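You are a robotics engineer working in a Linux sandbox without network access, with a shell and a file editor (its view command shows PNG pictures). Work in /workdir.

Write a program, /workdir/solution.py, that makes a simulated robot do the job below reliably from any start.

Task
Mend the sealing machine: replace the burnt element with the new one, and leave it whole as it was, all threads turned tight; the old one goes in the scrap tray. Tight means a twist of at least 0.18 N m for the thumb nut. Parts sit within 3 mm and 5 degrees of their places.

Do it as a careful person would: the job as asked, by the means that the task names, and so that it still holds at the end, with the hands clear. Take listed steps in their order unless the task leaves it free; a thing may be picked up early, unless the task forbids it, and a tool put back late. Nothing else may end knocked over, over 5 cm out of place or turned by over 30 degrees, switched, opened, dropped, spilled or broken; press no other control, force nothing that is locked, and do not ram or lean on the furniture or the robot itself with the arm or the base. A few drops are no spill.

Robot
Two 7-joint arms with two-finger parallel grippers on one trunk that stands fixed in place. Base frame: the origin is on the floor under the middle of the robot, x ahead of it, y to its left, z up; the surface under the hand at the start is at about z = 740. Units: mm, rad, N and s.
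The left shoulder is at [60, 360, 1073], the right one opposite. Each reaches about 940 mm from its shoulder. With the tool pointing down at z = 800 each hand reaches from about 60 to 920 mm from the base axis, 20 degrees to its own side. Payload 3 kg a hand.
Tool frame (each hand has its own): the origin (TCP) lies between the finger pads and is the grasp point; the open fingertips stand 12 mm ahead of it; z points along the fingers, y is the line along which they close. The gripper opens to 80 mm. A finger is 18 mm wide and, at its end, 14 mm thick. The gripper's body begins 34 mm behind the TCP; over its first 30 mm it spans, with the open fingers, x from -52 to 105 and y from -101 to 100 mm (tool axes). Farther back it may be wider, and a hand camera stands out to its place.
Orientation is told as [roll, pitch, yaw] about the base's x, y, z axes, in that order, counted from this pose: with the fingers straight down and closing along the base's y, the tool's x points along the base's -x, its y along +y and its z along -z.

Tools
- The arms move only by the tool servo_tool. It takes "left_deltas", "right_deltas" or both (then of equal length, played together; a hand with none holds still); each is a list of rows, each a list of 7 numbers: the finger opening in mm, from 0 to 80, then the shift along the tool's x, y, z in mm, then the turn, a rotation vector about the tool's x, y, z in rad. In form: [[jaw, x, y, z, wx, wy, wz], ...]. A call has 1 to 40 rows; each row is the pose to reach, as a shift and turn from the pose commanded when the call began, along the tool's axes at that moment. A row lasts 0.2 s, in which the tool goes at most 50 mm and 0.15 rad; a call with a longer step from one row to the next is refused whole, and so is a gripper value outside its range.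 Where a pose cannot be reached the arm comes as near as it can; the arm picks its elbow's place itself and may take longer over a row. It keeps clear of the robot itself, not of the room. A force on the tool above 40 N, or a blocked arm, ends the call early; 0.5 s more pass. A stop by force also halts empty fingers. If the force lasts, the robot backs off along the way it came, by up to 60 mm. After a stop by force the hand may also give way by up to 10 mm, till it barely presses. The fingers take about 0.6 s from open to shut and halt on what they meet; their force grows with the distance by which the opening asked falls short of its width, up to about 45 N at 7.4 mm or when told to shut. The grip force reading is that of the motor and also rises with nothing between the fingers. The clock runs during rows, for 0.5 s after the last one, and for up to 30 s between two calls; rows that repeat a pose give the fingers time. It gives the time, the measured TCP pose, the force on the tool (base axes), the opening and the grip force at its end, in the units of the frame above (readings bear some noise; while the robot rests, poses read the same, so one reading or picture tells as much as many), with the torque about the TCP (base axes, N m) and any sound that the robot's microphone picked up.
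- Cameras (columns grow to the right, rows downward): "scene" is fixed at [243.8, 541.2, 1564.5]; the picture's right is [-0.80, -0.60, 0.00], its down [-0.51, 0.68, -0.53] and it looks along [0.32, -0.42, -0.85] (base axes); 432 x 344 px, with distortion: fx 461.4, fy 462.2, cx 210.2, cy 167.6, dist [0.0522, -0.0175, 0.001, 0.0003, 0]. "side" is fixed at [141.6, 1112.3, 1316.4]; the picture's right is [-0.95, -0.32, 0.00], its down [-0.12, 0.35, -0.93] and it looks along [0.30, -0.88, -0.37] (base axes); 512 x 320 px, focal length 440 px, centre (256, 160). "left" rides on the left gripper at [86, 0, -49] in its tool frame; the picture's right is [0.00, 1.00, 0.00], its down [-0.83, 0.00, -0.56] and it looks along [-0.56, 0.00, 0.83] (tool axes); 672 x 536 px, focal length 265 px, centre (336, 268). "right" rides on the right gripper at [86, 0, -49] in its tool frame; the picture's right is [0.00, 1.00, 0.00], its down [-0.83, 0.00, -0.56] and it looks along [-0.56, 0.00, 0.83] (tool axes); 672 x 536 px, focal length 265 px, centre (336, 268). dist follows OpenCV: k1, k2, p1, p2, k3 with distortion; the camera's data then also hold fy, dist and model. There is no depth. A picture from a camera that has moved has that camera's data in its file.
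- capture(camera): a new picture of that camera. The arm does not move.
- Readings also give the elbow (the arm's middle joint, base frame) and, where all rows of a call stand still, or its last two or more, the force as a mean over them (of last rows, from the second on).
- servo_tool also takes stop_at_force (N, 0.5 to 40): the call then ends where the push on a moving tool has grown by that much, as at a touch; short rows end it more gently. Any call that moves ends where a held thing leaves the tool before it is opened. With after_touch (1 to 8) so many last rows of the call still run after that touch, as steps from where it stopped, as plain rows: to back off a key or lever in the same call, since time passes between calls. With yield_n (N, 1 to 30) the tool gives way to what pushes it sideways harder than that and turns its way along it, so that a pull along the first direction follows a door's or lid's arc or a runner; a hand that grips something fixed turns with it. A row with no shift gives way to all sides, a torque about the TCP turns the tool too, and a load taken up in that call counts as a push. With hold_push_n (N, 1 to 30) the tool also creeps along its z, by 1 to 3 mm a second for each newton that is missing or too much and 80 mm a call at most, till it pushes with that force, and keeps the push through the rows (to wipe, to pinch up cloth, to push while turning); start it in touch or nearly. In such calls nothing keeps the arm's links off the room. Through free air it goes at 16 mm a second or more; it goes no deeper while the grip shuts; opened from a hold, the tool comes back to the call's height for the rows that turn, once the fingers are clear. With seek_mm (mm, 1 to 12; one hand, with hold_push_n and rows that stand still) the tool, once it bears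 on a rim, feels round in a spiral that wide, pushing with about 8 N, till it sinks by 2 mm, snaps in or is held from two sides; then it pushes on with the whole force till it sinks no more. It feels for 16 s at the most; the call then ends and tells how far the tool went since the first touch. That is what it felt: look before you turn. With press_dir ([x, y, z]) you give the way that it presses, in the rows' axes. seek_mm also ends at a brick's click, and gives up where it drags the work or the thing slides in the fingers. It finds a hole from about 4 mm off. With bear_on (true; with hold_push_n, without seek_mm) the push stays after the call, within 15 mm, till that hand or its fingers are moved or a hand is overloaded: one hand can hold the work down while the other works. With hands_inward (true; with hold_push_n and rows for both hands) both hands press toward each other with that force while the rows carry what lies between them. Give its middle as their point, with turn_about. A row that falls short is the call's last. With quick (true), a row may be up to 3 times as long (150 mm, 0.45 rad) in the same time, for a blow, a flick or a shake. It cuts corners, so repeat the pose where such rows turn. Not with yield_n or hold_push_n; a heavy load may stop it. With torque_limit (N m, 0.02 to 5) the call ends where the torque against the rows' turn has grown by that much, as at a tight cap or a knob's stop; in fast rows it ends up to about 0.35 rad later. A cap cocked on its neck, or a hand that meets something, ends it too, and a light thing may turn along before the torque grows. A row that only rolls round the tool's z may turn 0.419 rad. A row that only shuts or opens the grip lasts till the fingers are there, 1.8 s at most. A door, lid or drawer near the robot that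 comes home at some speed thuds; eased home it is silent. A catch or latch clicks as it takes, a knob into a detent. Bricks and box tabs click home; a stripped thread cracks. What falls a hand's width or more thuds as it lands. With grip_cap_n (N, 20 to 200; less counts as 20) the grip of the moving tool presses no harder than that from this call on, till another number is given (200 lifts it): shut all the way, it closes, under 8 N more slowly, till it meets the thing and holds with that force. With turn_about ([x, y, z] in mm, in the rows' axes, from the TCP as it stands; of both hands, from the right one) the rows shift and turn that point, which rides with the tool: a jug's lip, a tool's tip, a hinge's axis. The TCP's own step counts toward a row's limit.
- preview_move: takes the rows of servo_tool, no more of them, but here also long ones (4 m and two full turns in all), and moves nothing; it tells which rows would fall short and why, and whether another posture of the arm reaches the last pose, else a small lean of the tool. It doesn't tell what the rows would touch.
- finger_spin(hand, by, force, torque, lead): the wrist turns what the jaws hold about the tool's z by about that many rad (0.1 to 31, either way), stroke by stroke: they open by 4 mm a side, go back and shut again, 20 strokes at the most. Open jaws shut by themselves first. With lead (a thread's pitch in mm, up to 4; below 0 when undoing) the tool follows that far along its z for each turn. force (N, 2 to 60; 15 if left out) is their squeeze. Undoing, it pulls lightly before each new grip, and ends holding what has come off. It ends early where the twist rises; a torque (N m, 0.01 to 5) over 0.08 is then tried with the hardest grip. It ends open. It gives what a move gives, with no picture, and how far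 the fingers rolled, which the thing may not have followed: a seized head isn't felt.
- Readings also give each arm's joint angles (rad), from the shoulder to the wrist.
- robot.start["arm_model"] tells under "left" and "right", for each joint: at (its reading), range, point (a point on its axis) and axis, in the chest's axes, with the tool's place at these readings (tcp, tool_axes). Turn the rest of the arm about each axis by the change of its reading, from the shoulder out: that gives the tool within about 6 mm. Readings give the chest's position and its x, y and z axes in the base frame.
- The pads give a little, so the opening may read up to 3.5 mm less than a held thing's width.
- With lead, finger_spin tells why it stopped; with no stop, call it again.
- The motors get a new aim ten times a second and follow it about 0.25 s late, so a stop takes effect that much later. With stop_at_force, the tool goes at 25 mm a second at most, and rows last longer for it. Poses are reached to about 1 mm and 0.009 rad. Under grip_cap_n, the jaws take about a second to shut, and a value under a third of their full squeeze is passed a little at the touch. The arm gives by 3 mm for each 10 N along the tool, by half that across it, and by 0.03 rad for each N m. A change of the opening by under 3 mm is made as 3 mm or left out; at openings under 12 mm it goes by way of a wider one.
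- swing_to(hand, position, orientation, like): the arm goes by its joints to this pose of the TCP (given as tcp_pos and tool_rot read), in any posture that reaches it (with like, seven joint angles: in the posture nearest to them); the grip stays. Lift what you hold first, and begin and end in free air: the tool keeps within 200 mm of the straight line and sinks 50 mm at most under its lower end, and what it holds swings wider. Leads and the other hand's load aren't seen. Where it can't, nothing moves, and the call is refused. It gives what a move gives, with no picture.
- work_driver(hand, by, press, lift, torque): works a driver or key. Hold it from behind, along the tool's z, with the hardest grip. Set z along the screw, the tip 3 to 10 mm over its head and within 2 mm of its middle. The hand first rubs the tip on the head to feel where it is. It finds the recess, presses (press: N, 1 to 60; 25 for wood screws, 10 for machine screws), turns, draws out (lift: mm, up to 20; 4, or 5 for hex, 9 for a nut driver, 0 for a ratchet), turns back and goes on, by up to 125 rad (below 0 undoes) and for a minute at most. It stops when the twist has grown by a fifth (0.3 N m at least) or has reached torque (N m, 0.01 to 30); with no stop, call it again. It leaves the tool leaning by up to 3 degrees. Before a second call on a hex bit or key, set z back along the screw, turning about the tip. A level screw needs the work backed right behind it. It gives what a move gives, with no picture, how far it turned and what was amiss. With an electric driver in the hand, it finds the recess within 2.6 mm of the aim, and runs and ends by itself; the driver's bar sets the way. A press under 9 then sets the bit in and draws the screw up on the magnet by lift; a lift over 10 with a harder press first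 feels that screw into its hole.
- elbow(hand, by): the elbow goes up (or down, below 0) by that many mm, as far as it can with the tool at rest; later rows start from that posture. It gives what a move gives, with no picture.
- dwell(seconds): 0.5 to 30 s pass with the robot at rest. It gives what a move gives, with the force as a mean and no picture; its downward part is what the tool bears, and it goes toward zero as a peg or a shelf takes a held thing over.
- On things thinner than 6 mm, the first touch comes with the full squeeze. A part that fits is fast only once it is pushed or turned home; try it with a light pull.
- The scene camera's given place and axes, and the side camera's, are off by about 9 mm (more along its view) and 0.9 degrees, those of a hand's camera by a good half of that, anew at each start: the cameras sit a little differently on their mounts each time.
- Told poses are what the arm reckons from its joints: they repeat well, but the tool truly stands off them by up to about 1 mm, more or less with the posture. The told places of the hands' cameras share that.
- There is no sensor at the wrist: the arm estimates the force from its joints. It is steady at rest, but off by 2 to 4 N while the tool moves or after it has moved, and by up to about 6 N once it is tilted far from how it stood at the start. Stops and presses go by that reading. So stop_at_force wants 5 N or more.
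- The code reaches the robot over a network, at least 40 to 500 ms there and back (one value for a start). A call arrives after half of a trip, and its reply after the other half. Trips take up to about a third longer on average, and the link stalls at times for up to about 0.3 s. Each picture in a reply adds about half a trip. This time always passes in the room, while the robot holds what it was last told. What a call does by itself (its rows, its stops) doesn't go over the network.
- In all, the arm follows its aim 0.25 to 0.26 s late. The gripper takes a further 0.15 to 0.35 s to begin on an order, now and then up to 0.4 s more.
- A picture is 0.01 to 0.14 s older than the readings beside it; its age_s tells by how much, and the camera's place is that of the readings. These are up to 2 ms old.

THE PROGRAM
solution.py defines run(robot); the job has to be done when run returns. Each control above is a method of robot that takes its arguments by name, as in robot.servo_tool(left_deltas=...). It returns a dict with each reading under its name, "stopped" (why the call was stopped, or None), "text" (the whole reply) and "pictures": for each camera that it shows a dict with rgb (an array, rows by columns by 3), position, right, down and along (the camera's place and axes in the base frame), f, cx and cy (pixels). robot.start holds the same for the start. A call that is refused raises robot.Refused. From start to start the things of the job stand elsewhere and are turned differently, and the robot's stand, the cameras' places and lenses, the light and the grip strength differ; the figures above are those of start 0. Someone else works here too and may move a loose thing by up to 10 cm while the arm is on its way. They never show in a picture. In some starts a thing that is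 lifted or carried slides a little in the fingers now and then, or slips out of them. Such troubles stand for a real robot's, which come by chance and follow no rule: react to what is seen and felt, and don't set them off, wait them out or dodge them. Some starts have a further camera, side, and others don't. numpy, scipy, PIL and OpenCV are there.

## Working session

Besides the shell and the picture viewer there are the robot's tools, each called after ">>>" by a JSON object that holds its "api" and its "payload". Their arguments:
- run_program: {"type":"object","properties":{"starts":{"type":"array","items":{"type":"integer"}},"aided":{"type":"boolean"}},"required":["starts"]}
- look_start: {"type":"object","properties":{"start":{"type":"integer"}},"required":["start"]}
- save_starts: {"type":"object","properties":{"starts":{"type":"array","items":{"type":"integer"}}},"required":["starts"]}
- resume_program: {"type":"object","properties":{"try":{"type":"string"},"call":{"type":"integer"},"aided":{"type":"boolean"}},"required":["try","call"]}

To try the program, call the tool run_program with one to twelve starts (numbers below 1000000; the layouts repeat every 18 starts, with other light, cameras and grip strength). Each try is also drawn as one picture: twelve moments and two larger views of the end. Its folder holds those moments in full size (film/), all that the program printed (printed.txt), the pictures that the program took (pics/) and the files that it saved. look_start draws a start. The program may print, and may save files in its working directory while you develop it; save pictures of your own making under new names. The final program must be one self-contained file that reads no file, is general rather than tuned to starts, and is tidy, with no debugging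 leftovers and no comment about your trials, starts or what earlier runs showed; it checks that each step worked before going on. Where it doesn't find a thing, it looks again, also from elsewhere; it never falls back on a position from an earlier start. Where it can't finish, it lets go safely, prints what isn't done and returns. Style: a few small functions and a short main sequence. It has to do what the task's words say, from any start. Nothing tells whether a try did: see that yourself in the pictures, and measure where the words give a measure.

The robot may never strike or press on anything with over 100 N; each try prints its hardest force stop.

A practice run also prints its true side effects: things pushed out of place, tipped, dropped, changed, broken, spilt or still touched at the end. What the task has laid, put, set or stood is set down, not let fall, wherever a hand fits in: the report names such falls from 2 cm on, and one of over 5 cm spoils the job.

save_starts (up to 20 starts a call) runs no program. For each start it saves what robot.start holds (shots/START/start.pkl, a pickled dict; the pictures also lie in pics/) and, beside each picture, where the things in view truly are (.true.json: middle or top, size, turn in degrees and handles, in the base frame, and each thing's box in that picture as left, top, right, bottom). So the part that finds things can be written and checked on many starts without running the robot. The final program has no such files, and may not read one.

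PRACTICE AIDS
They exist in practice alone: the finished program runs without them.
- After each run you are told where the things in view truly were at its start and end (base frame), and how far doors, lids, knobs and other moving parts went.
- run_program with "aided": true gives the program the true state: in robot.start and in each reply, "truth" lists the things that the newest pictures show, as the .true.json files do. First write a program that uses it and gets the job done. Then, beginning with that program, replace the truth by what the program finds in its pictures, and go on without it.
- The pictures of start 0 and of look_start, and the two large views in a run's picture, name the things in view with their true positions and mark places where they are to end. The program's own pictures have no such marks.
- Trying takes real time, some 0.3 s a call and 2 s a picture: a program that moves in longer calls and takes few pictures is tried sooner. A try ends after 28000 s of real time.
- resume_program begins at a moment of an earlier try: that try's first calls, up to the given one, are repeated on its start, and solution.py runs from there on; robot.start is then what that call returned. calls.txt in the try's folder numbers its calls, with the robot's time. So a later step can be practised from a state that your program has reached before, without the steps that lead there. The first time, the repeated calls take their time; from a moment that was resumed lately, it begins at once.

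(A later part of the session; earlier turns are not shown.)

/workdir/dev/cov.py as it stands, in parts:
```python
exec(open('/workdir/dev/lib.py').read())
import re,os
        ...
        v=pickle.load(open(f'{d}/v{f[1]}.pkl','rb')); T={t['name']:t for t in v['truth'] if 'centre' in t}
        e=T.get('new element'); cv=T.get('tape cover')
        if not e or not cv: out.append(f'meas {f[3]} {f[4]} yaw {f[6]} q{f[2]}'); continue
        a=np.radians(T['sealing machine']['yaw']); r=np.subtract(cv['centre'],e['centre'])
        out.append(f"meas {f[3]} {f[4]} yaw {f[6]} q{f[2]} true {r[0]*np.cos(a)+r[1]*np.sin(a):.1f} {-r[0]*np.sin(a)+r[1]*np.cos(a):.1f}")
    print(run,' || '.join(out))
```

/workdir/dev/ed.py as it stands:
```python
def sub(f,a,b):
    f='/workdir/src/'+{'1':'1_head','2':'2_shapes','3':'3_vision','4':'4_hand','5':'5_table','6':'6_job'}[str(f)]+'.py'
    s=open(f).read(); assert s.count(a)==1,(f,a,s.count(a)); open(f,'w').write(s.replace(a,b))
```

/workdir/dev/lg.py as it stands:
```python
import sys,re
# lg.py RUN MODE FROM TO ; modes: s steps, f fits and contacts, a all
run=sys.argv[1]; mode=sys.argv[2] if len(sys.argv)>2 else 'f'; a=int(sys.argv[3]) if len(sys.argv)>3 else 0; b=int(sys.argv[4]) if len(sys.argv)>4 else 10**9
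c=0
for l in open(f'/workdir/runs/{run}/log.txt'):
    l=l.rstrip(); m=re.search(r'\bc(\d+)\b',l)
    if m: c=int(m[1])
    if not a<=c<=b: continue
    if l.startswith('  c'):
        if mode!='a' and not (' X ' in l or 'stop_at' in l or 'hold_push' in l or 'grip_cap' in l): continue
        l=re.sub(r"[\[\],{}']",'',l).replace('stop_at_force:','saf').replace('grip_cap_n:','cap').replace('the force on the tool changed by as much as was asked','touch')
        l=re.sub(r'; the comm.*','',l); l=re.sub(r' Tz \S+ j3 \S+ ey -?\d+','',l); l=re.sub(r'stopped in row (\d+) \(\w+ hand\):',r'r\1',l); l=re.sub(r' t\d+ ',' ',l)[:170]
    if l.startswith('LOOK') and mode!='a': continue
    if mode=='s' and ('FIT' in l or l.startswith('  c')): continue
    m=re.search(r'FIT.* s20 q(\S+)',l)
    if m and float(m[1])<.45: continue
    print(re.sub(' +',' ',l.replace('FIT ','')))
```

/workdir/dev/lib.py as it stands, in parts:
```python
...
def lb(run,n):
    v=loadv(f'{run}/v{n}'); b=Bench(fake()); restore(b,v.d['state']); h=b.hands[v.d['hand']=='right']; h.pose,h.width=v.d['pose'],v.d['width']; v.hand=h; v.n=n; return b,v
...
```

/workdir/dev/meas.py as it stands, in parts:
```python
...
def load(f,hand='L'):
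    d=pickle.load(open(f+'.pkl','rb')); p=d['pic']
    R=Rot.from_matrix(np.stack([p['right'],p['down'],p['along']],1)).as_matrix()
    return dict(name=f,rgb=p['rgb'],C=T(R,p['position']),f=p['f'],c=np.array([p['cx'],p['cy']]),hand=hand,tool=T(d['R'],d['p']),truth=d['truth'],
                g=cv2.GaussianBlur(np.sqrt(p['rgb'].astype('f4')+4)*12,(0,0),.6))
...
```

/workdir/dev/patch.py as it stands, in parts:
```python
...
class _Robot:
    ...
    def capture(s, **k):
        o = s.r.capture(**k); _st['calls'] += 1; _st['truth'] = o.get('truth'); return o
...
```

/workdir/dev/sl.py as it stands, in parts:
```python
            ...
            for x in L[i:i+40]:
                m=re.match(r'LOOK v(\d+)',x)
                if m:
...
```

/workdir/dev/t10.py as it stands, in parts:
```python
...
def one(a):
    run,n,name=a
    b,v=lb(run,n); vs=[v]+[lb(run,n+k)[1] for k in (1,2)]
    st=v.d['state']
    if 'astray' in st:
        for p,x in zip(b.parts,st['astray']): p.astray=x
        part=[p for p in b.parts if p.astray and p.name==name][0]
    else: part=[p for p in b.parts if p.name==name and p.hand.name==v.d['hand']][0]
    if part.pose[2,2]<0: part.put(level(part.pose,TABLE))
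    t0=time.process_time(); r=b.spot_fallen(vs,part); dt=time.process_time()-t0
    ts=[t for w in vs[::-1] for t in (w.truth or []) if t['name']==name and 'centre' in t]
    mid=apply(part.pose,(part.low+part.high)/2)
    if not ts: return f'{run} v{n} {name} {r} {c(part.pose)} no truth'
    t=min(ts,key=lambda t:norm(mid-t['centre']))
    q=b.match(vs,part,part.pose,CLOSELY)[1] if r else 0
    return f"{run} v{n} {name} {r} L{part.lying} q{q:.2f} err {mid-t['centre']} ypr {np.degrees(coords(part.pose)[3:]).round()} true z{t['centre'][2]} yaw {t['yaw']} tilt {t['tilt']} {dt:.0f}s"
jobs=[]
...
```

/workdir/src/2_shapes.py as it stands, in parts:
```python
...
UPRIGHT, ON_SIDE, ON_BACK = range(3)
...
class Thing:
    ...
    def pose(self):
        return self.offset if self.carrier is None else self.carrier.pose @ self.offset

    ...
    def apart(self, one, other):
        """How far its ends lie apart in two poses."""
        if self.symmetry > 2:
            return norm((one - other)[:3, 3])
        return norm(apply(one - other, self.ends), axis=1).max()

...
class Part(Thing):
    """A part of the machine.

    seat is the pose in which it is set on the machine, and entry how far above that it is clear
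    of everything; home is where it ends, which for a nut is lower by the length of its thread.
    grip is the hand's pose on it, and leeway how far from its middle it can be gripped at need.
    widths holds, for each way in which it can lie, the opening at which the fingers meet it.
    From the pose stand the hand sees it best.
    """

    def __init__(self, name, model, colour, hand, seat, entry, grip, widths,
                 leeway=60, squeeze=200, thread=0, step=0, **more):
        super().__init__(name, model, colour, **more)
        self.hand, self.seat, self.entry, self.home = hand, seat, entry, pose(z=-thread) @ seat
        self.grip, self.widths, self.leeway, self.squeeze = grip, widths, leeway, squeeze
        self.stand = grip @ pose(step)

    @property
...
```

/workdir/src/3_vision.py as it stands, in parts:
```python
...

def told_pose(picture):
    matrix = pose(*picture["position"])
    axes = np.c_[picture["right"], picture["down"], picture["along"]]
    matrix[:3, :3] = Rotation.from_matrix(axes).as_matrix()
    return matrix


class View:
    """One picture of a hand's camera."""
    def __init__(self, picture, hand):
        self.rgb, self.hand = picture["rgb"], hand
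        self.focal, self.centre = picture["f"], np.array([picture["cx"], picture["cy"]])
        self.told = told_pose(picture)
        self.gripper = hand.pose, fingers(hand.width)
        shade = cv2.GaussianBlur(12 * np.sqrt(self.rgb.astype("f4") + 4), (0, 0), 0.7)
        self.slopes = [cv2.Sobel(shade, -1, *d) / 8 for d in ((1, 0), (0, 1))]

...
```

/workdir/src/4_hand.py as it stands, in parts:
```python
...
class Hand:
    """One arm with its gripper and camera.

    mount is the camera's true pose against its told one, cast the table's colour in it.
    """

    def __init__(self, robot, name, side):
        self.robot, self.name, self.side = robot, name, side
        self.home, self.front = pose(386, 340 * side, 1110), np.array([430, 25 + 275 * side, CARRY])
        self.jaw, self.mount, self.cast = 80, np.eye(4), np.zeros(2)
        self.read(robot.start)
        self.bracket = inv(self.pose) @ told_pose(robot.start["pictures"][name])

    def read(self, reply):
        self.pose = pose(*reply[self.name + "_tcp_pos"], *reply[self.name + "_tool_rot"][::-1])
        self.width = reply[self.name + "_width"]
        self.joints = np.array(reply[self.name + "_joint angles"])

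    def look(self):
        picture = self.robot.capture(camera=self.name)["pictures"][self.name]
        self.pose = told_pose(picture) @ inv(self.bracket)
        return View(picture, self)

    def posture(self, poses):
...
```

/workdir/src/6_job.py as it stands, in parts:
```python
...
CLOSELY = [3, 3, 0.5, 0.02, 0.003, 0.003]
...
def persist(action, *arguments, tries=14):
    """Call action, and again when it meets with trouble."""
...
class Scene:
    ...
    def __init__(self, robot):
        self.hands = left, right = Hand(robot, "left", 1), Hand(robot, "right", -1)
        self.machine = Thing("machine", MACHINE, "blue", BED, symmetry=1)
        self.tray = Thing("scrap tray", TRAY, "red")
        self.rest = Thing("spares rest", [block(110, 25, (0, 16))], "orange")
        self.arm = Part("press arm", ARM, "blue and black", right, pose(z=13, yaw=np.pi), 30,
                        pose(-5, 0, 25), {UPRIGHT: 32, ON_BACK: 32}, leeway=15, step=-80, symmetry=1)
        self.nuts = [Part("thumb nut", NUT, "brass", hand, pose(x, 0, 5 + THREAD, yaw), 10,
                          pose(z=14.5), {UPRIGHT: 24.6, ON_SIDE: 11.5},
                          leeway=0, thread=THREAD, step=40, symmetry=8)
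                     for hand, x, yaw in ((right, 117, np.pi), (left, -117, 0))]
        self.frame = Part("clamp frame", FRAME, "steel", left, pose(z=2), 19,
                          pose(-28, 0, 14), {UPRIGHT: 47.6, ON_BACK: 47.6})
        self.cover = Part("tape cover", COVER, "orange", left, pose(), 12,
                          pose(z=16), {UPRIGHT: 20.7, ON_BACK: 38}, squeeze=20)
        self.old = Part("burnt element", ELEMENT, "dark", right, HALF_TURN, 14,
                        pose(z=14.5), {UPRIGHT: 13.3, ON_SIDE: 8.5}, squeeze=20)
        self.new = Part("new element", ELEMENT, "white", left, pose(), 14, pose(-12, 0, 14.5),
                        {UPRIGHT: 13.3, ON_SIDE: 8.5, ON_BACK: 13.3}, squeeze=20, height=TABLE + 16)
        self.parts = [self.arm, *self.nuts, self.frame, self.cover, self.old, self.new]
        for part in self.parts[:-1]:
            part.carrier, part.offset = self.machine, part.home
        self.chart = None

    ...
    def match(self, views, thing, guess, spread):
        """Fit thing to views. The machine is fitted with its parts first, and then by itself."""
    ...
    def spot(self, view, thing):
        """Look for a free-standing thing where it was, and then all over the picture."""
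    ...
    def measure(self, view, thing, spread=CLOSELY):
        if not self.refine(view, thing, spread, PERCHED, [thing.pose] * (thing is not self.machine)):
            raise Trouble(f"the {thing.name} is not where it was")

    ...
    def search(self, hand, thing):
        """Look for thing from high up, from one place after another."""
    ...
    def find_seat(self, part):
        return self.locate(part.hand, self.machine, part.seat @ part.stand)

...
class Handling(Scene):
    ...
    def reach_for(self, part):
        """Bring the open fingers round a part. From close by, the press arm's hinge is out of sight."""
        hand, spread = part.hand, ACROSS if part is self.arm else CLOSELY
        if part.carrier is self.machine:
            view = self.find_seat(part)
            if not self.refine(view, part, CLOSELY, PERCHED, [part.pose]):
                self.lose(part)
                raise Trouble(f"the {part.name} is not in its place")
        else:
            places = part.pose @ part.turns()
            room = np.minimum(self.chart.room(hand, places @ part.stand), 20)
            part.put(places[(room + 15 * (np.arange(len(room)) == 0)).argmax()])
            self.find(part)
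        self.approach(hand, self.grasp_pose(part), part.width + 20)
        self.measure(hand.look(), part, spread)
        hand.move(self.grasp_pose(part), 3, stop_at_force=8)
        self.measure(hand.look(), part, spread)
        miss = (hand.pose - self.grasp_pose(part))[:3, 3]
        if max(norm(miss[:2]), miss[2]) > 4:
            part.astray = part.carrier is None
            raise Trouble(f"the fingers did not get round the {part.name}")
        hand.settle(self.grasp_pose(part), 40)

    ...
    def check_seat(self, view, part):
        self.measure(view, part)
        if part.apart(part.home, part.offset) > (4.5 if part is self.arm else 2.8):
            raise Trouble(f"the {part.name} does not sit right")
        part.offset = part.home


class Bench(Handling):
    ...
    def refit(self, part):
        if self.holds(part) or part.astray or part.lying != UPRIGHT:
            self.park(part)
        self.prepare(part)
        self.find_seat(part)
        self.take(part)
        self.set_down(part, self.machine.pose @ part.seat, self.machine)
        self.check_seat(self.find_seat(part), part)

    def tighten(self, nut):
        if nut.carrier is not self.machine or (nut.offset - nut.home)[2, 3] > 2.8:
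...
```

```bash
cd /workdir; cat dev/lib.py; cat dev/ed.py; cat dev/xf.py dev/xd.py dev/xq.py
```

```text
import sys,glob,pickle,types
for f in sorted(glob.glob('/workdir/src/[1-6]_*.py')): exec(compile(open(f).read(),f,'exec'))
np.set_printoptions(suppress=True,precision=2,linewidth=170)
S=np.array([1,1,1,1e3,1e3,1e3])
def loadv(f,mount=np.eye(4),w=80,cast=(0,0)):
    d=pickle.load(open('/workdir/runs/'+f+'.pkl','rb'))
    P=d['pose'] if 'pose' in d else np.block([[d['R']@np.diag([-1,1,-1]),d['p'][:,None]],[0,0,0,1]])
    h=types.SimpleNamespace(pose=P,width=d.get('width',w),mount=d.get('mount',mount),cast=np.array(d.get('cast',cast),float))
    if d['pic']['rgb'].ndim<3: d['pic']['rgb']=cv2.imdecode(d['pic']['rgb'],1)
    v=View(d['pic'],h); v.truth=d.get('truth'); v.d=d; return v
def draw(v,bodies,others=(),z=2,crop=True):
    pts=v.project(v.outline(bodies,others)[0])[0]; im=v.rgb[...,::-1]
    lo,hi=(np.maximum(pts.min(0)-12,0).astype(int),np.minimum(pts.max(0)+12,[672,536]).astype(int)) if crop else (np.array([0,0]),np.array([672,536]))
    im=cv2.resize(im[lo[1]:hi[1],lo[0]:hi[0]],None,fx=z,fy=z,interpolation=cv2.INTER_CUBIC)
    for q in (pts-lo+.5)*z-.5: cv2.circle(im,(int(q[0]*16),int(q[1]*16)),14,(0,255,0),-1,cv2.LINE_AA,4)
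    return im[::-1,::-1]
def tile(ims,W=2000,out='/workdir/v.png'):
    rows=[];cur=[];w=0
    for im in ims:
        if w+im.shape[1]>W and cur: rows.append(cur); cur=[]; w=0
        cur.append(im); w+=im.shape[1]
    rows.append(cur); W=max(sum(i.shape[1] for i in r) for r in rows); o_=[]
    for r in rows:
        h=max(i.shape[0] for i in r); o=np.zeros((h,W,3),np.uint8); x=0
        for i in r: o[:i.shape[0],x:x+i.shape[1]]=i; x+=i.shape[1]
        o_.append(o)
    cv2.imwrite(out,np.vstack(o_))
def tr(v,name): return [t for t in v.truth if t['name']==name and 'centre' in t]
WHOLE=[(pose(),MACHINE),(pose(),COVER),(pose(z=2),FRAME),(pose(117,0,5),NUT),(pose(-117,0,5),NUT),(pose(z=13,yaw=np.pi),ARM)]
def fake():
    d={}
    for h in ('left','right'): d.update({h+'_tcp_pos':[400,0,1000],h+'_tool_rot':[0,0,0],h+'_width':80,h+'_wrist_torque':[0,0,0],h+'_joint angles':[0]*7})
    d['pictures']={h:dict(position=[0,0,0],right=[1,0,0],down=[0,1,0],along=[0,0,1]) for h in ('left','right')}
    return types.SimpleNamespace(start=d)
def allof(b): return [b.machine,b.tray,b.rest,*b.parts]
def restore(b,st):
    who={'left':b.hands[0],'right':b.hands[1],'machine':b.machine,None:None}
    for t,(c,o) in zip(allof(b),st['things']): t.carrier=who[c]; t.offset=None if o is None else np.array(o)
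    b.old.grip=np.array(st['grip'])
    for p,a,l in zip(b.parts,st.get('astray',[False]*9),st.get('lying',[0]*9)): p.lay(l); p.astray=a
    for h,f in zip(b.hands,st.get('front',[])): h.front=np.array(f)
    for h,(m,c,br,j) in zip(b.hands,st['hands']): h.mount,h.cast,h.bracket,h.jaw=np.array(m),np.array(c),np.array(br),j
def lb(run,n):
    v=loadv(f'{run}/v{n}'); b=Bench(fake()); restore(b,v.d['state']); h=b.hands[v.d['hand']=='right']; h.pose,h.width=v.d['pose'],v.d['width']; v.hand=h; v.n=n; return b,v
def show(b,v,things,z=1,crop=False):
    return draw(v,[(t.pose,t.solids) for t in things],[(t.pose,t.solids) for t in b.known() if t not in things],z=z,crop=crop)
def c(m): return ' '.join(f'{v:.1f}' for v in coords(m)[:3]) + ' | ' + ' '.join(f'{v:.0f}' for v in coords(m)[3:] * 1e3)
def sub(f,a,b):
    f='/workdir/src/'+{'1':'1_head','2':'2_shapes','3':'3_vision','4':'4_hand','5':'5_table','6':'6_job'}[str(f)]+'.py'
    s=open(f).read(); assert s.count(a)==1,(f,a,s.count(a)); open(f,'w').write(s.replace(a,b))
_sf=Bench.spot_fallen
def spot_fallen(self,views,part):
    t0=time.process_time(); r=_sf(self,views,part)
    ts=[t for t in (_st['truth'] or []) if t['name']==part.name and 'centre' in t]
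    _log('## FALLEN',r,part.name,'lying',part.lying,f'v{views[0].n}',_c(part.pose@pose(*(part.low+part.high)/2)),'true',[(t['centre'],t['yaw'],t['tilt']) for t in ts],f'{time.process_time()-t0:.0f}s'); return r
Bench.spot_fallen=spot_fallen

# practice only: let go of a carried part now and then, to exercise the recovery
_rng=[None]; _arm={}; _done=set()
_lift=Bench.lift
def lift(self,part,offset):
    if _rng[0] is None: _rng[0]=np.random.default_rng(int(self.machine.pose[0,3]*1000)%100000)
    key=(id(part),part.carrier is None); _arm.clear()
    if key not in _done and not part.astray and _rng[0].random()<CHANCE.get(part.name,.3): _arm.update(part=part,rows=int(_rng[0].integers(6,32)))
    _done.add(key); return _lift(self,part,offset)
Bench.lift=lift
_play=Hand.play
def play(self,steps,jaws=None,**o):
    p=_arm.get('part')
    if p is None or p.carrier is not self or jaws is not None: return _play(self,steps,jaws,**o)
    n=_arm['rows']
    if n>=len(steps): _arm['rows']-=len(steps); return _play(self,steps,jaws,**o)
    _arm.clear(); steps=list(steps)[:n+3]
    _play(self,steps,[self.jaw]*n+[self.width+8]*(len(steps)-n),**o); self.grip(self.width); self.rise(25); self.grip(0)
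    _log('## DROPPED',p.name,_c(self.pose)); raise Trouble('dropped '+p.name)
Hand.play=play
_sf=Bench.spot_fallen
def spot_fallen(self,views,part):
    t0=time.process_time(); r=_sf(self,views,part)
    ts=[t for t in (_st['truth'] or []) if t['name']==part.name and 'centre' in t]
    _log('## FALLEN',r,part.name,'lying',part.lying,f'v{views[0].n}',_c(part.pose@pose(*(part.low+part.high)/2)),'true',[(t['centre'],t['yaw'],t['tilt']) for t in ts],f'{time.process_time()-t0:.0f}s'); return r
Bench.spot_fallen=spot_fallen
_p=persist
def persist(action,*a,**k): return _p(action,*a,tries=TRIES)
```

```bash
cd /workdir; python3 dev/lg.py 037_start45 a 325 350 | cut -c1-150; python3 dev/lg.py 034_start41 a 366 382 | cut -c1-150;  python3 dev/lg.py 037_start52 a 350 366 | cut -c1-150
```

```text
LOOK v68 c325 left 561.5 264.9 756.2 | -1638 5 1
 v68 tape cover s3 q0.77 at 561.3 265.4 740.4 | -1638 -0 1 d -0.5 0.1 0.4 | -0 0 0
 c326 l n3 560.1 265.7 756.5 -1.637 0.005 0.002 w 40.7 F -1.5 0.2 1.6
 c327 l n3 561.5 265.2 756.5 -1.637 0.005 0.002 w 40.7 F -1.6 0.5 0.4
 c328 l n2 cap 20 561.5 265.2 756.5 -1.637 0.004 0.002 w 20.4 F -1.5 0.5 0.5
 c329 l n6 saf 18 561.3 265.2 759.1 -1.637 0.005 0.002 w 20.4 F -2.9 -1.3 1.3
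 c330 l n7 561.8 265.3 771.5 -1.637 0.005 0.002 w 20.4 F -2.2 -0.3 -1.2
 c331 l n8 561.5 265.0 900.0 -1.637 0.004 0.002 w 20.4 F -1.3 -0.3 0.7
 -> take left -0.1 0.0 -16.1 | -0 0 -0
== set_down tape cover c331 t769 cpu46
 c332 l n9 360.1 42.3 900.9 -1.588 -0.003 -0.004 w 20.4 F -2.3 0.0 -0.1
 c333 l swing 360.4 42.5 900.8 j3 0.333 ey 303
LOOK v69 c334 left 361.2 42.4 900.6 | -1588 -3 -4
 v69 tape cover s2 q0.75 at 360.8 42.3 884.9 | -1588 -9 -4 d 0.2 -0.3 0.4 | -0 -7 0
 c335 l n16 saf 10 359.8 40.7 834.0 -1.58 0.009 0.0 w 20.4 F 0.7 0.5 0.4
LOOK v70 c336 left 360.6 40.7 833.9 | -1580 10 0
 v70 tape cover s2 q0.69 at 360.2 40.8 818.4 | -1580 4 1 d -0.0 -0.0 0.3 | -0 1 0
 c337 l n4 saf 10 360.4 41.6 827.8 -1.58 0.002 0.003 w 20.4 F -1.2 0.0 -0.3
 c338 l n3 360.6 40.4 827.6 -1.58 0.002 0.003 w 20.4 F -1.5 0.1 -1.1
 c339 l n3 361.7 41.0 827.6 -1.588 0.002 0.003 w 20.4 F -2.5 0.6 -0.7
 c340 l n3 360.6 40.7 827.5 -1.579 0.001 0.004 w 20.4 F -2.6 -0.7 -0.1
 c341 l n3 361.7 41.1 827.5 -1.579 0.001 0.004 w 20.4 F -2.3 0.7 1.2
 c342 l n3 360.5 40.3 827.6 -1.588 0.002 0.003 w 20.4 F -3.3 -0.1 0.5
 c343 l n3 361.1 41.9 827.5 -1.579 0.002 0.004 w 20.4 F -3.1 -0.4 0.2
 c344 l n3 361.6 41.0 827.5 -1.579 0.002 0.004 w 20.4 F -2.5 -0.8 0.4
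 c345 l n25 saf 6 361.9 40.8 823.3 -1.579 0.004 0.004 w 20.4 F -1.0 0.0 -0.1 X r8 touch
 c346 l n2 hold_push_n: 8 seek_mm: 3 359.9 40.4 814.3 -1.581 0.014 0.004 w 20.4 F -1.0 0.5 -1.0 X the left tool went since the first touch: -2.1 -0.2 
 c347 l n2 cap 20 359.9 40.3 814.3 -1.581 0.014 0.004 w 30.4 F -0.6 0.4 -1.1
 c348 l n5 359.0 40.7 844.4 -1.581 0.014 0.004 w 30.4 F -1.5 -1.3 -1.8
 -> set_down machine 0.0 0.0 0.0 | -0 0 0
 c349 l n6 360.0 40.0 899.7 -1.581 0.012 0.003 w 30.4 F -3.0 0.3 -1.0
 c350 l swing 360.0 40.0 899.6 j3 0.337 ey 301
 c366 l n7 424.7 113.4 900.3 -1.705 0.002 -0.002 w 20.3 F -0.9 0.4 -2.5
LOOK v73 c367 left 425.5 113.5 900.5 | -1703 2 -1
 v73 tape cover s2 q0.72 at 424.9 113.3 884.0 | -1698 -1 -2 d 0.0 -0.5 -0.3 | 5 -4 -1
 c368 l n16 saf 10 424.9 113.4 834.2 -1.704 0.002 -0.002 w 20.3 F -1.2 0.6 -1.0
LOOK v74 c369 left 425.4 113.5 834.5 | -1703 3 -1
 v74 tape cover s2 q0.73 at 424.8 113.2 818.0 | -1698 -1 -1 d 0.1 -0.0 0.1 | 0 0 0
 c370 l n4 saf 10 424.7 113.4 828.0 -1.712 0.002 -0.001 w 20.3 F 1.0 0.5 -0.7
 c371 l n3 425.4 114.3 828.0 -1.712 0.002 -0.001 w 20.3 F 0.7 0.0 -0.7
 c372 l n3 425.9 113.8 828.0 -1.704 0.002 -0.002 w 20.3 F 0.5 0.8 -1.2
 c373 l n3 425.2 113.1 828.0 -1.712 0.002 0.0 w 20.3 F -0.2 0.4 -0.5
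 c374 l n3 426.1 113.6 827.8 -1.712 0.002 0.0 w 20.3 F -0.2 -0.1 -1.4
 c375 l n3 424.8 113.5 827.8 -1.704 0.002 -0.002 w 20.3 F 0.3 -0.6 -0.2
 c376 l n3 425.5 114.3 827.8 -1.704 0.002 -0.002 w 20.3 F -1.3 0.3 -0.6
 c377 l n24 saf 6 426.1 113.7 823.8 -1.704 0.002 0.0 w 20.3 F -1.2 0.6 1.1 X r9 touch
 c378 l n2 hold_push_n: 8 seek_mm: 3 424.2 112.9 814.9 -1.712 0.004 -0.002 w 20.3 F -0.3 0.8 1.3 X the left tool went since the first touch: -1.8 -0.8
 c379 l n2 cap 20 424.3 112.9 814.9 -1.712 0.004 -0.002 w 30.4 F -0.2 0.6 -0.7
 c380 l n5 423.9 113.1 844.4 -1.712 0.004 -0.002 w 30.4 F -0.7 -0.2 -1.7
 -> set_down machine 0.0 0.0 0.0 | 0 0 0
 c381 l n6 423.8 113.0 900.8 -1.712 0.004 -0.002 w 30.4 F -0.3 -0.4 -2.7
 c382 l swing 423.8 113.1 900.7 j3 0.234 ey 315
 c350 l n3 564.3 184.2 756.7 -2.414 -0.002 -0.004 w 40.9 F -0.9 -0.4 1.2
 c351 l n2 cap 20 564.3 184.2 756.6 -2.417 -0.002 -0.004 w 20.5 F -0.2 -1.0 0.1
 c352 l n6 saf 18 564.2 184.2 759.5 -2.417 -0.002 -0.004 w 20.5 F -0.1 -0.5 -0.4
 c353 l n7 564.1 184.4 771.5 -2.417 -0.002 -0.004 w 20.5 F -0.6 -1.4 -0.9
 c354 l n8 563.3 184.4 900.3 -2.417 0.0 -0.002 w 20.5 F -1.3 -0.9 -0.7
 -> take left -0.6 0.0 -16.0 | 0 0 -0
== set_down tape cover c354 t846 cpu69
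 c355 l n7 644.2 12.6 899.5 -2.416 0.0 -0.002 w 20.5 F -0.3 -0.3 1.0
LOOK v76 c356 left 644.1 13.0 899.8 | -2417 0 -0
 v76 tape cover s2 q0.66 at 644.6 12.7 884.0 | -2416 -3 -1 d 0.4 0.6 0.3 | 1 -4 -0
 c357 l n16 saf 10 644.0 13.6 834.3 -2.424 0.0 0.005 w 20.5 F 0.5 -1.5 1.7
LOOK v77 c358 left 644.2 14.0 834.3 | -2424 1 5
 v77 tape cover s2 q0.54 at 644.6 13.5 818.7 | -2423 -2 1 d 0.2 0.0 0.2 | 0 1 -4
 c359 l n4 saf 10 645.0 12.8 827.1 -2.424 0.0 0.005 w 20.5 F -0.3 -0.3 1.9
 c360 l n3 643.5 13.5 827.2 -2.416 0.009 0.005 w 20.5 F 0.4 -1.1 1.0
 c361 l n3 643.8 13.6 827.1 -2.424 0.009 0.005 w 20.5 F -1.2 -0.2 0.3
 c362 l n3 644.4 13.8 827.5 -2.416 0.008 0.005 w 20.5 F -0.1 -1.8 0.7
 c363 l n24 saf 6 644.9 13.3 823.7 -2.416 0.008 0.005 w 20.5 F -1.4 -0.9 0.7 X r8 touch
 c364 l n2 hold_push_n: 8 seek_mm: 3 642.5 10.4 814.7 -2.407 -0.002 0.008 w 20.5 F 2.2 -1.7 8.2 X the left tool went since the first touch: -2.7 -2.4 
 c365 l n2 cap 20 642.5 10.5 814.7 -2.409 -0.002 0.007 w 30.4 F 0.6 -0.6 -0.5
 c366 l n6 640.8 11.0 840.4 -2.417 -0.002 0.007 w 30.4 F -0.2 -0.5 -1.0
 -> set_down machine 0.0 0.0 0.0 | 0 0 0
```

```bash
cd /workdir; cat > dev/br.py <<'EOF'
import sys,glob,re,numpy as np
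np.set_printoptions(suppress=True,precision=2,linewidth=170)
for d in sorted(sum([glob.glob('/workdir/runs/'+g) for g in sys.argv[1:]],[])):
    last={}; D={'l':[], 'r':[]}
    for l in open(d+'/log.txt'):
        m=re.match(r'  c(\d+) t\d+ (\w) n\d+ .*?\[(\S+), (\S+), (\S+)\] \[(\S+), (\S+), (\S+)\]',l)
        if m: last[m[2]]=(int(m[1]),np.array(m.groups()[2:],float))
        m=re.match(r'LOOK v\d+ c(\d+) (\w)\w+ (\S+) (\S+) (\S+) \| (\S+) (\S+) (\S+)',l)
        if m and m[2] in last and last[m[2]][0]==int(m[1])-1:
            p=np.array(m.groups()[2:],float); q=last[m[2]][1]; e=p[:3]-q[:3]; a=q[3]
            D[m[2]].append([e[0]*np.cos(a)+e[1]*np.sin(a),-e[0]*np.sin(a)+e[1]*np.cos(a),e[2],*(p[3:]-q[3:]*1000),e[0],e[1]])
    for h in 'lr':
        if D[h]: print(d.split('/')[-1],h,np.median(D[h],0),np.std(D[h],0)[[0,1,2,6,7]])
EOF
python3 dev/br.py '037*' '034_start41'; python3 - <<'EOF'
import pickle
d=pickle.load(open('/workdir/runs/037_start45/v69.pkl','rb'))
import numpy as np
np.set_printoptions(suppress=True,precision=4)
for h in d['state']['hands']: print(np.array(h[2])); print(np.array(h[0]))
s=pickle.load(open('/workdir/shots/0/start.pkl','rb'))
print({k:v for k,v in s['pictures']['left'].items() if k!='rgb'}, s['left_tcp_pos'], s['left_tool_rot'])
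EOF
```

```text
034_start41 l [-0.01  0.5   0.15  1.    0.    0.    0.4   0.05] [0.23 0.31 0.17 0.38 0.31]
034_start41 r [-0.18 -0.79  0.1   0.    0.    1.    0.8  -0.3 ] [0.32 0.43 0.15 0.37 0.27]
037_start44 l [-0.36  0.14  0.1  -1.   -2.   -1.    0.25  0.2 ] [0.25 0.27 0.16 0.37 0.29]
037_start44 r [-0.18 -0.57 -0.1   0.    0.    1.    0.4  -0.5 ] [0.22 0.47 0.17 0.22 0.41]
037_start45 l [-0.   0.7 -0.1  0.   0.   0.   0.7  0. ] [0.19 0.24 0.15 0.33 0.27]
037_start45 r [-1.19 -0.3  -0.1  -1.    1.    1.    0.3  -1.2 ] [0.58 0.23 0.2  0.35 0.61]
037_start46 l [ 0.24  0.07  0.   -1.    2.    1.    0.   -0.2 ] [0.19 0.18 0.15 0.17 0.22]
037_start46 r [-0.45  0.47 -0.1   1.    0.   -1.   -0.7  -0.2 ] [0.39 0.36 0.18 0.48 0.28]
037_start47 l [-0.29 -0.54  0.    0.   -1.    0.   -0.5   0.1 ] [0.27 0.25 0.21 0.44 0.4 ]
037_start47 r [ 1.06 -0.22 -0.2  -1.   -1.   -1.    0.3   0.85] [0.48 0.23 0.17 0.26 0.71]
037_start48 l [-0.18  0.01  0.1  -1.    0.    0.    0.1   0.  ] [0.24 0.23 0.18 0.19 0.28]
037_start48 r [ 0.02 -0.53  0.1   0.    0.    0.    0.5  -0.3 ] [0.28 0.49 0.16 0.33 0.35]
037_start49 l [ 0.24 -0.24  0.1  -1.    0.    1.    0.   -0.3 ] [0.16 0.2  0.18 0.21 0.15]
037_start49 r [-1.38 -0.01  0.1   1.    1.    0.    0.6  -1.2 ] [0.63 0.15 0.16 0.44 0.55]
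037_start50 l [-0.47  0.31 -0.2   0.    1.    0.    0.2   0.5 ] [0.23 0.23 0.15 0.29 0.31]
037_start50 r [-0.11 -1.27  0.1   1.   -1.   -1.    1.3  -0.2 ] [0.21 0.66 0.15 0.75 0.17]
037_start51 l [-0.26 -0.17 -0.1  -1.   -1.    0.5  -0.3   0.1 ] [0.08 0.06 0.2  0.   0.1 ]
037_start52 l [-0.28 -0.1  -0.1  -1.    0.    1.    0.1   0.3 ] [0.2  0.21 0.17 0.17 0.19]
037_start52 r [ 0.13 -0.1   0.2   1.    0.    0.    0.1   0.  ] [0.26 0.2  0.16 0.3  0.17]
037_start53 l [-0.17 -0.43  0.    0.    2.    1.   -0.4   0.2 ] [0.18 0.16 0.16 0.26 0.27]
037_start53 r [ 0.27  0.11  0.2   1.    2.    0.   -0.2   0.5 ] [0.42 0.18 0.19 0.17 0.31]
[[  0.0002   0.8268   0.5625 -85.8001]
 [  1.      -0.0005   0.0004  -0.6286]
 [  0.0006   0.5625  -0.8268  49.2285]
 [  0.       0.       0.       1.    ]]
[[ 1.      0.0094  0.0008 -1.3825]
 [-0.0094  1.      0.0025 -0.6725]
 [-0.0007 -0.0025  1.      8.1071]
 [ 0.      0.      0.      1.    ]]
[[ -0.0005   0.8262   0.5634 -85.1035]
 [  1.       0.001   -0.0006  -0.3531]
 [ -0.001    0.5634  -0.8262  49.5992]
 [  0.       0.       0.       1.    ]]
[[ 1.     -0.0049 -0.0001 -1.4995]
 [ 0.0049  1.     -0.0014  2.1183]
 [ 0.0001  0.0014  1.      2.9006]
 [ 0.      0.      0.      1.    ]]
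{'position': array([ 484. ,  275.8, 1113.6]), 'right': array([-0.0025,  1.    ,  0.0006]), 'down': array([0.8271, 0.0017, 0.5622]), 'along': array([ 0.5622,  0.0019, -0.8271]), 'f': 264.9, 'cx': 336.0, 'cy': 268.0, 'age_s': 0.026} [570.4, 276.1, 1064.3] [0.0, 0.0, 0.002]
```

```bash
cd /workdir; cat > dev/br2.py <<'EOF'
import sys,glob,re,pickle,numpy as np
np.set_printoptions(suppress=True,precision=2,linewidth=170)
for d in sorted(sum([glob.glob('/workdir/runs/'+g) for g in sys.argv[1:]],[])):
    last={}; D={'l':[], 'r':[]}
    st=pickle.load(open(d+'/v1.pkl','rb'))['state']
    for l in open(d+'/log.txt'):
        m=re.match(r'  c(\d+) t\d+ (\w) n\d+ .*?\[(\S+), (\S+), (\S+)\] \[(\S+), (\S+), (\S+)\]',l)
        if m: last[m[2]]=(int(m[1]),np.array(m.groups()[2:],float))
        m=re.match(r'LOOK v\d+ c(\d+) (\w)\w+ (\S+) (\S+) (\S+) \| (\S+) (\S+) (\S+)',l)
        if m and m[2] in last and last[m[2]][0]==int(m[1])-1:
            p=np.array(m.groups()[2:],float); q=last[m[2]][1]; e=p[:3]-q[:3]; a=q[3]
            D[m[2]].append([*e,a,*q[:3]])
    for k,h in enumerate('lr'):
        X=np.array(D[h])
        if len(X)<12: continue
        c,s=np.cos(X[:,3]),np.sin(X[:,3]); o=np.ones(len(X)); z=0*o
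        A=np.vstack([np.c_[o,z,c,-s],np.c_[z,o,s,c]]); y=np.r_[X[:,0],X[:,1]]
        sol=np.linalg.lstsq(A,y,rcond=None)[0]; res=y-A@sol
        B=np.array(st['hands'][k][2])[:3,3]
        print(d.split('/')[-1],h,len(X),'ebase',sol[:2],'b',sol[2:],'res',res.std().round(2),'true bracket',B[:2]+sol[2:],B[2].round(2), 'start',B[:2])
EOF
python3 dev/br2.py '037*' '034*'
```

```text
034_start34 l 52 ebase [-0.18 -0.1 ] b [-0.07  0.14] res 0.17 true bracket [-86.07  -0.16] 49.2 start [-86.   -0.3]
034_start34 r 46 ebase [-0.09 -0.49] b [-0.27  0.29] res 0.17 true bracket [-86.07  -0.29] 49.5 start [-85.8   -0.59]
034_start35 l 53 ebase [-0.26 -0.24] b [0.16 0.35] res 0.16 true bracket [-86.04  -0.09] 49.03 start [-86.2   -0.44]
034_start35 r 40 ebase [-0.25 -0.88] b [0.17 0.57] res 0.18 true bracket [-86.03  -0.03] 49.6 start [-86.2  -0.6]
034_start36 l 49 ebase [-0.21 -0.2 ] b [0.3  0.15] res 0.16 true bracket [-85.9   -0.08] 49.3 start [-86.2   -0.23]
034_start36 r 38 ebase [-0.1  -0.77] b [0.11 0.84] res 0.17 true bracket [-85.99   0.14] 49.4 start [-86.1  -0.7]
034_start37 l 41 ebase [ 0.   -0.34] b [-0.13  0.37] res 0.15 true bracket [-86.03   0.15] 49.0 start [-85.9   -0.23]
034_start37 r 88 ebase [ 0.31 -0.67] b [-0.29  0.56] res 0.16 true bracket [-85.95   0.18] 49.33 start [-85.66  -0.38]
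034_start38 l 52 ebase [-0.28  0.08] b [-0.02 -0.01] res 0.15 true bracket [-86.02  -0.01] 49.4 start [-86.   0.]
034_start38 r 76 ebase [-0.59 -0.29] b [0.69 0.28] res 0.15 true bracket [-86.11  -0.12] 49.2 start [-86.8  -0.4]
034_start39 l 60 ebase [0.14 0.31] b [ 0.03 -0.42] res 0.17 true bracket [-85.97  -0.12] 49.2 start [-86.    0.3]
034_start39 r 39 ebase [-0.13  0.6 ] b [ 0.22 -0.74] res 0.16 true bracket [-85.88   0.03] 49.5 start [-86.1    0.77]
034_start40 l 53 ebase [0.24 0.13] b [-0.03  0.02] res 0.17 true bracket [-85.93   0.06] 49.47 start [-85.9    0.04]
034_start40 r 42 ebase [0.44 0.6 ] b [-0.17 -0.71] res 0.14 true bracket [-85.97   0.09] 49.5 start [-85.8   0.8]
034_start41 l 44 ebase [ 0.26 -0.24] b [-0.26  0.44] res 0.17 true bracket [-86.06   0.11] 49.0 start [-85.8   -0.33]
034_start41 r 27 ebase [0.69 0.12] b [-0.51 -0.23] res 0.19 true bracket [-86.01  -0.03] 49.4 start [-85.5   0.2]
034_start42 l 52 ebase [0.08 0.18] b [-0.43 -0.36] res 0.17 true bracket [-86.03  -0.11] 49.1 start [-85.6    0.25]
034_start42 r 39 ebase [-0.2   0.65] b [ 0.09 -0.43] res 0.16 true bracket [-86.11   0.04] 49.63 start [-86.2    0.47]
034_start43 l 55 ebase [0.18 0.31] b [ 0.28 -0.27] res 0.19 true bracket [-86.02  -0.07] 48.9 start [-86.3   0.2]
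034_start43 r 72 ebase [-0.31  0.61] b [ 0.46 -0.61] res 0.17 true bracket [-86.04   0.16] 49.43 start [-86.5    0.77]
037_start44 l 64 ebase [ 0.29 -0.19] b [-0.53 -0.02] res 0.19 true bracket [-81.13  -0.08] 42.3 start [-80.6   -0.06]
037_start44 r 31 ebase [0.85 0.1 ] b [-0.74  0.09] res 0.17 true bracket [-85.94   0.03] 49.77 start [-85.2   -0.06]
037_start45 l 48 ebase [ 0.21 -0.3 ] b [-0.26  0.59] res 0.16 true bracket [-86.06  -0.04] 49.23 start [-85.8   -0.63]
037_start45 r 31 ebase [ 0.8  -0.36] b [-0.93  0.39] res 0.16 true bracket [-86.03   0.04] 49.6 start [-85.1   -0.35]
037_start46 l 60 ebase [-0.18 -0.06] b [0.16 0.2 ] res 0.17 true bracket [-86.04  -0.1 ] 49.0 start [-86.2  -0.3]
037_start46 r 63 ebase [-0.21 -0.63] b [0.07 0.7 ] res 0.16 true bracket [-86.03   0.08] 49.5 start [-86.1   -0.63]
037_start47 l 77 ebase [-0.09  0.34] b [-0.1  -0.65] res 0.16 true bracket [-85.99   0.02] 49.2 start [-85.9    0.67]
037_start47 r 20 ebase [-0.55  0.54] b [ 0.85 -0.76] res 0.15 true bracket [-85.95  -0.06] 49.9 start [-86.8   0.7]
037_start48 l 53 ebase [ 0.24 -0.06] b [-0.24 -0.1 ] res 0.18 true bracket [-85.94  -0.07] 49.2 start [-85.7    0.03]
037_start48 r 78 ebase [0.72 0.15] b [-0.53 -0.26] res 0.18 true bracket [-86.03  -0.03] 49.4 start [-85.5    0.23]
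037_start49 l 50 ebase [ 0.15 -0.17] b [ 0.02 -0.2 ] res 0.17 true bracket [-85.98  -0.1 ] 49.1 start [-86.    0.1]
037_start49 r 39 ebase [ 0.67 -0.43] b [-0.79  0.39] res 0.15 true bracket [-85.99   0.06] 49.4 start [-85.2   -0.33]
037_start50 l 68 ebase [0.35 0.05] b [-0.53  0.03] res 0.15 true bracket [-86.03   0.03] 49.3 start [-85.5   0. ]
037_start50 r 39 ebase [0.75 0.56] b [-0.78 -0.7 ] res 0.15 true bracket [-85.98   0.07] 49.57 start [-85.2    0.77]
037_start52 l 61 ebase [0.15 0.22] b [-0.09 -0.13] res 0.16 true bracket [-85.99  -0.  ] 49.3 start [-85.9    0.13]
037_start52 r 45 ebase [-0.09  0.6 ] b [-0.11 -0.65] res 0.17 true bracket [-85.91   0.05] 49.3 start [-85.8   0.7]
037_start53 l 35 ebase [0.06 0.27] b [ 0.04 -0.57] res 0.13 true bracket [-86.16  -0.18] 49.0 start [-86.2    0.39]
037_start53 r 25 ebase [-0.47  0.42] b [ 0.27 -0.31] res 0.17 true bracket [-86.23   0.16] 49.03 start [-86.5    0.47]
```

```bash
cd /workdir; cat > dev/br3.py <<'EOF'
import sys,glob,re,pickle,numpy as np
np.set_printoptions(suppress=True,precision=2,linewidth=170)
ALL=[];ROT=[]
for d in sorted(sum([glob.glob('/workdir/runs/'+g) for g in sys.argv[1:]],[])):
    last={}; D={'l':[], 'r':[]}
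    for l in open(d+'/log.txt'):
        m=re.match(r'  c(\d+) t\d+ (\w) n\d+ .*?\[(\S+), (\S+), (\S+)\] \[(\S+), (\S+), (\S+)\]',l)
        if m: last[m[2]]=(int(m[1]),np.array(m.groups()[2:],float),1*(' X ' in l))
        m=re.match(r'  c(\d+) t\d+ (\w) swing \[(\S+), (\S+), (\S+)\]',l)
        if m: last[m[2]]=(int(m[1]),np.r_[np.array(m.groups()[2:],float),[np.nan]*3],2)
        m=re.match(r'LOOK v\d+ c(\d+) (\w)\w+ (\S+) (\S+) (\S+) \| (\S+) (\S+) (\S+)',l)
        if m and m[2] in last:
            p=np.array(m.groups()[2:],float); q=last[m[2]][1]; e=p[:3]-q[:3]
            D[m[2]].append([*e,p[3]/1000,*(p[3:]-q[3:]*1000),last[m[2]][2],int(m[1]),int(m[1])-last[m[2]][0]])
    for k,h in enumerate('lr'):
        X=np.array(D[h])
        if len(X)<12: continue
        c,s=np.cos(X[:,3]),np.sin(X[:,3]); o=np.ones(len(X)); z=0*o
        A=np.vstack([np.c_[o,z,c,-s],np.c_[z,o,s,c]]); y=np.r_[X[:,0],X[:,1]]
        sol=np.linalg.lstsq(A,y,rcond=None)[0]; res=(y-A@sol).reshape(2,-1).T
        r=np.c_[res,X[:,2]-np.median(X[:,2]),X[:,4:7]-np.nanmedian(X[:,4:7],0),X[:,7]]
        ALL.append(r)
        for a,x in zip(r,X):
            if np.abs(a[:3]).max()>.7 or np.nanmax(np.abs(np.r_[a[3:6],0]))>4: print(d.split('/')[-1],h,'c',int(x[8]),'age',int(x[9]),a)
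A=np.vstack(ALL)
for k in range(3): print(k,(A[:,6]==k).sum(),np.nanstd(A[A[:,6]==k][:,:6],0))
EOF
python3 dev/br3.py '037*' '034*' 2>&1 | tail -40
```

```text
numpy/lib/_nanfunctions_impl.py:2015: RuntimeWarning: Degrees of freedom <= 0 for slice.
  var = nanvar(a, axis=axis, dtype=dtype, out=out, ddof=ddof,
034_start34 l c 213 age 1 [-0.07 -0.77 -0.3   1.    1.    1.    0.  ]
034_start34 r c 231 age 122 [ 0.14 -0.72  0.1   0.    1.    1.    0.  ]
034_start35 r c 16 age 14 [-0.48  0.99  0.2    nan   nan   nan  2.  ]
034_start35 r c 568 age 24 [ 0.73  0.19  0.7   1.   -1.    1.    0.  ]
034_start38 r c 684 age 1 [-0.61 -0.1   0.8    nan   nan   nan  2.  ]
034_start41 l c 8 age 1 [ 0.51  0.74 -0.2    nan   nan   nan  2.  ]
034_start43 l c 3 age 2 [-0.29 -0.7   0.     nan   nan   nan  2.  ]
037_start45 r c 18 age 16 [ 0.73 -0.19 -0.4    nan   nan   nan  2.  ]
037_start45 r c 460 age 1 [-0.39 -0.11 -0.8   1.    0.    0.    0.  ]
037_start50 l c 3 age 2 [ 0.15 -0.77  0.     nan   nan   nan  2.  ]
037_start52 r c 51 age 1 [ 0.73 -0.15  0.    0.    0.    0.    0.  ]
037_start53 r c 245 age 1 [ 0.44 -0.88  0.2    nan   nan   nan  2.  ]
0 1974 [0.17 0.18 0.18 0.77 0.91 0.89]
1 3 [0.13 0.09 0.05 0.82 0.47 0.82]
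2 449 [0.23 0.24 0.19  nan  nan  nan]
```

```bash
cd /workdir; cp -r src dev/src_044; python3 - <<'EOF'
exec(open('dev/ed.py').read())
sub(3,'''def told_pose(picture):
    matrix = pose(*picture["position"])
    axes = np.c_[picture["right"], picture["down"], picture["along"]]
    matrix[:3, :3] = Rotation.from_matrix(axes).as_matrix()
    return matrix
''','''def camera_pose(picture):
    matrix = pose(*picture["position"])
    axes = np.c_[picture["right"], picture["down"], picture["along"]]
    matrix[:3, :3] = Rotation.from_matrix(axes).as_matrix()
    return matrix
''')
sub(3,'''        self.told = told_pose(picture)
''','''        self.told = hand.pose @ hand.bracket
''')
sub(4,'''    mount is the camera's true pose against its told one, cast the table's colour in it.
''','''    bracket is the camera's told pose on the hand, mount its true pose against the told one, and
    cast the table's colour in it.
''')
sub(4,'''inv(self.pose) @ told_pose(robot''','''inv(self.pose) @ camera_pose(robot''')
sub(4,'''        picture = self.robot.capture(camera=self.name)["pictures"][self.name]
        self.pose = told_pose(picture) @ inv(self.bracket)
        return View(picture, self)
''','''        return View(self.robot.capture(camera=self.name)["pictures"][self.name], self)
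''')
sub(2,'''                 leeway=60, squeeze=200, thread=0, step=0, **more):
''','''                 leeway=60, squeeze=200, thread=0, step=0, play=2.8, **more):
''')
sub(2,'''        self.stand = grip @ pose(step)
''','''        self.stand, self.play = grip @ pose(step), play
''')
sub(2,'''    of everything; home is where it ends, which for a nut is lower by the length of its thread.
''','''    of everything; home is where it ends, which for a nut is lower by the length of its thread,
    and play how far from there its ends may be seen.
''')
sub(6,'''                        pose(-5, 0, 25), {UPRIGHT: 32, ON_BACK: 32}, leeway=15, step=-80, symmetry=1)
''','''                        pose(-5, 0, 25), {UPRIGHT: 32, ON_BACK: 32},
                        leeway=15, step=-80, play=4.5, symmetry=1)
''')
sub(6,'''{UPRIGHT: 20.7, ON_BACK: 38}, squeeze=20)''','''{UPRIGHT: 20.7, ON_BACK: 38}, squeeze=20, play=2.2)''')
sub(6,'''> (4.5 if part is self.arm else 2.8):''','''> part.play:''')
sub(6,'''        self.check_seat(self.find_seat(part), part)

''','''        view = self.find_seat(part)
        self.check_seat(view, part)
        return view

    def clamp(self, frame):
        """Refit the frame. If that shifts the cover under it, both have to be done again."""
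        view = persist(self.refit, frame)
        try:
            self.check_seat(view, self.cover)
        except Trouble:
            persist(self.park, frame)
            persist(self.refit, self.cover)
            raise

''')
s=open('dev/lib.py').read()
s=s.replace("    if d['pic']['rgb'].ndim<3","    h.bracket=inv(P)@camera_pose(d['pic'])\n    if d['pic']['rgb'].ndim<3")
open('dev/lib.py','w').write(s)
EOF
cat > dev/cov2.py <<'EOF'
exec(open('/workdir/dev/lib.py').read())
import re,os
for d in sorted(glob.glob('/workdir/runs/'+sys.argv[1])):
    run=d.split('/')[-1]; log=open(d+'/log.txt').read()
    m=re.search(r'== refit clamp frame(.*?)== refit thumb',log,re.S)
    if not m: continue
    n=int(re.findall(r'LOOK v(\d+)',m[1])[-1]); b,v=lb(run,n)
    b.spot(v,b.machine); b.measure(v,b.machine); b.measure(v,b.frame)
    p,q=b.match([v],b.cover,b.cover.pose,CLOSELY)
    T={t['name']:t for t in v.truth if 'centre' in t}; e,cv=T.get('new element'),T.get('tape cover')
    a=np.radians(T['sealing machine']['yaw']); r=np.subtract(cv['centre'],e['centre']) if e and cv else np.full(3,np.nan)
    print(run,n,f'q{q:.2f}',c(inv(b.machine.pose)@p),'apart %.1f'%b.cover.apart(b.cover.home,inv(b.machine.pose)@p),f"true {r[0]*np.cos(a)+r[1]*np.sin(a):.1f} {-r[0]*np.sin(a)+r[1]*np.cos(a):.1f}")
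EOF
python3 dev/cov2.py '03[47]*'
```

```text
034_start34 77 q0.74 -0.0 -0.3 -0.0 | 3 -0 0 apart 0.6 true -0.0 0.0
034_start35 82 q0.75 -0.0 0.2 -0.1 | 2 0 -0 apart 0.4 true 1.0 0.2
034_start36 77 q0.76 -0.8 0.6 -0.2 | -4 -0 -0 apart 1.2 true 0.9 0.5
034_start37 77 q0.71 0.9 0.4 -0.2 | 0 -0 0 apart 1.0 true 0.0 0.0
034_start38 86 q0.76 0.7 0.6 0.1 | 3 0 -0 apart 1.1 true -0.5 0.8
034_start39 83 q0.82 -0.0 -0.2 -0.2 | 4 -0 0 apart 0.5 true -1.0 -0.2
034_start40 81 q0.76 -0.2 0.2 -0.1 | 1 -0 -0 apart 0.4 true -0.7 0.7
034_start41 83 q0.78 0.9 1.4 -0.1 | 2 -0 -0 apart 1.8 true 0.9 1.1
034_start42 77 q0.70 0.6 0.4 -0.1 | -1 -0 0 apart 0.7 true 0.9 0.3
034_start43 86 q0.75 0.7 -0.0 -0.0 | 6 0 0 apart 0.8 true 0.4 -0.9
037_start44 79 q0.75 -0.6 0.6 -0.1 | -5 -0 0 apart 1.1 true -0.5 0.8
037_start45 79 q0.82 1.8 1.0 -0.1 | 0 -0 -0 apart 2.0 true 1.0 0.0
037_start46 87 q0.84 -2.0 0.2 -0.2 | 2 -0 0 apart 2.0 true -3.1 0.4
037_start48 79 q0.75 -0.8 -0.3 0.1 | -7 0 0 apart 1.1 true -0.0 0.0
037_start49 79 q0.74 1.5 -0.5 0.1 | -0 0 0 apart 1.6 true 1.4 0.3
037_start50 97 q0.71 0.5 0.4 -0.2 | -5 -0 0 apart 1.0 true 0.0 0.0
037_start52 94 q0.77 1.3 0.2 0.1 | -0 0 -0 apart 1.3 true -0.0 0.0
```

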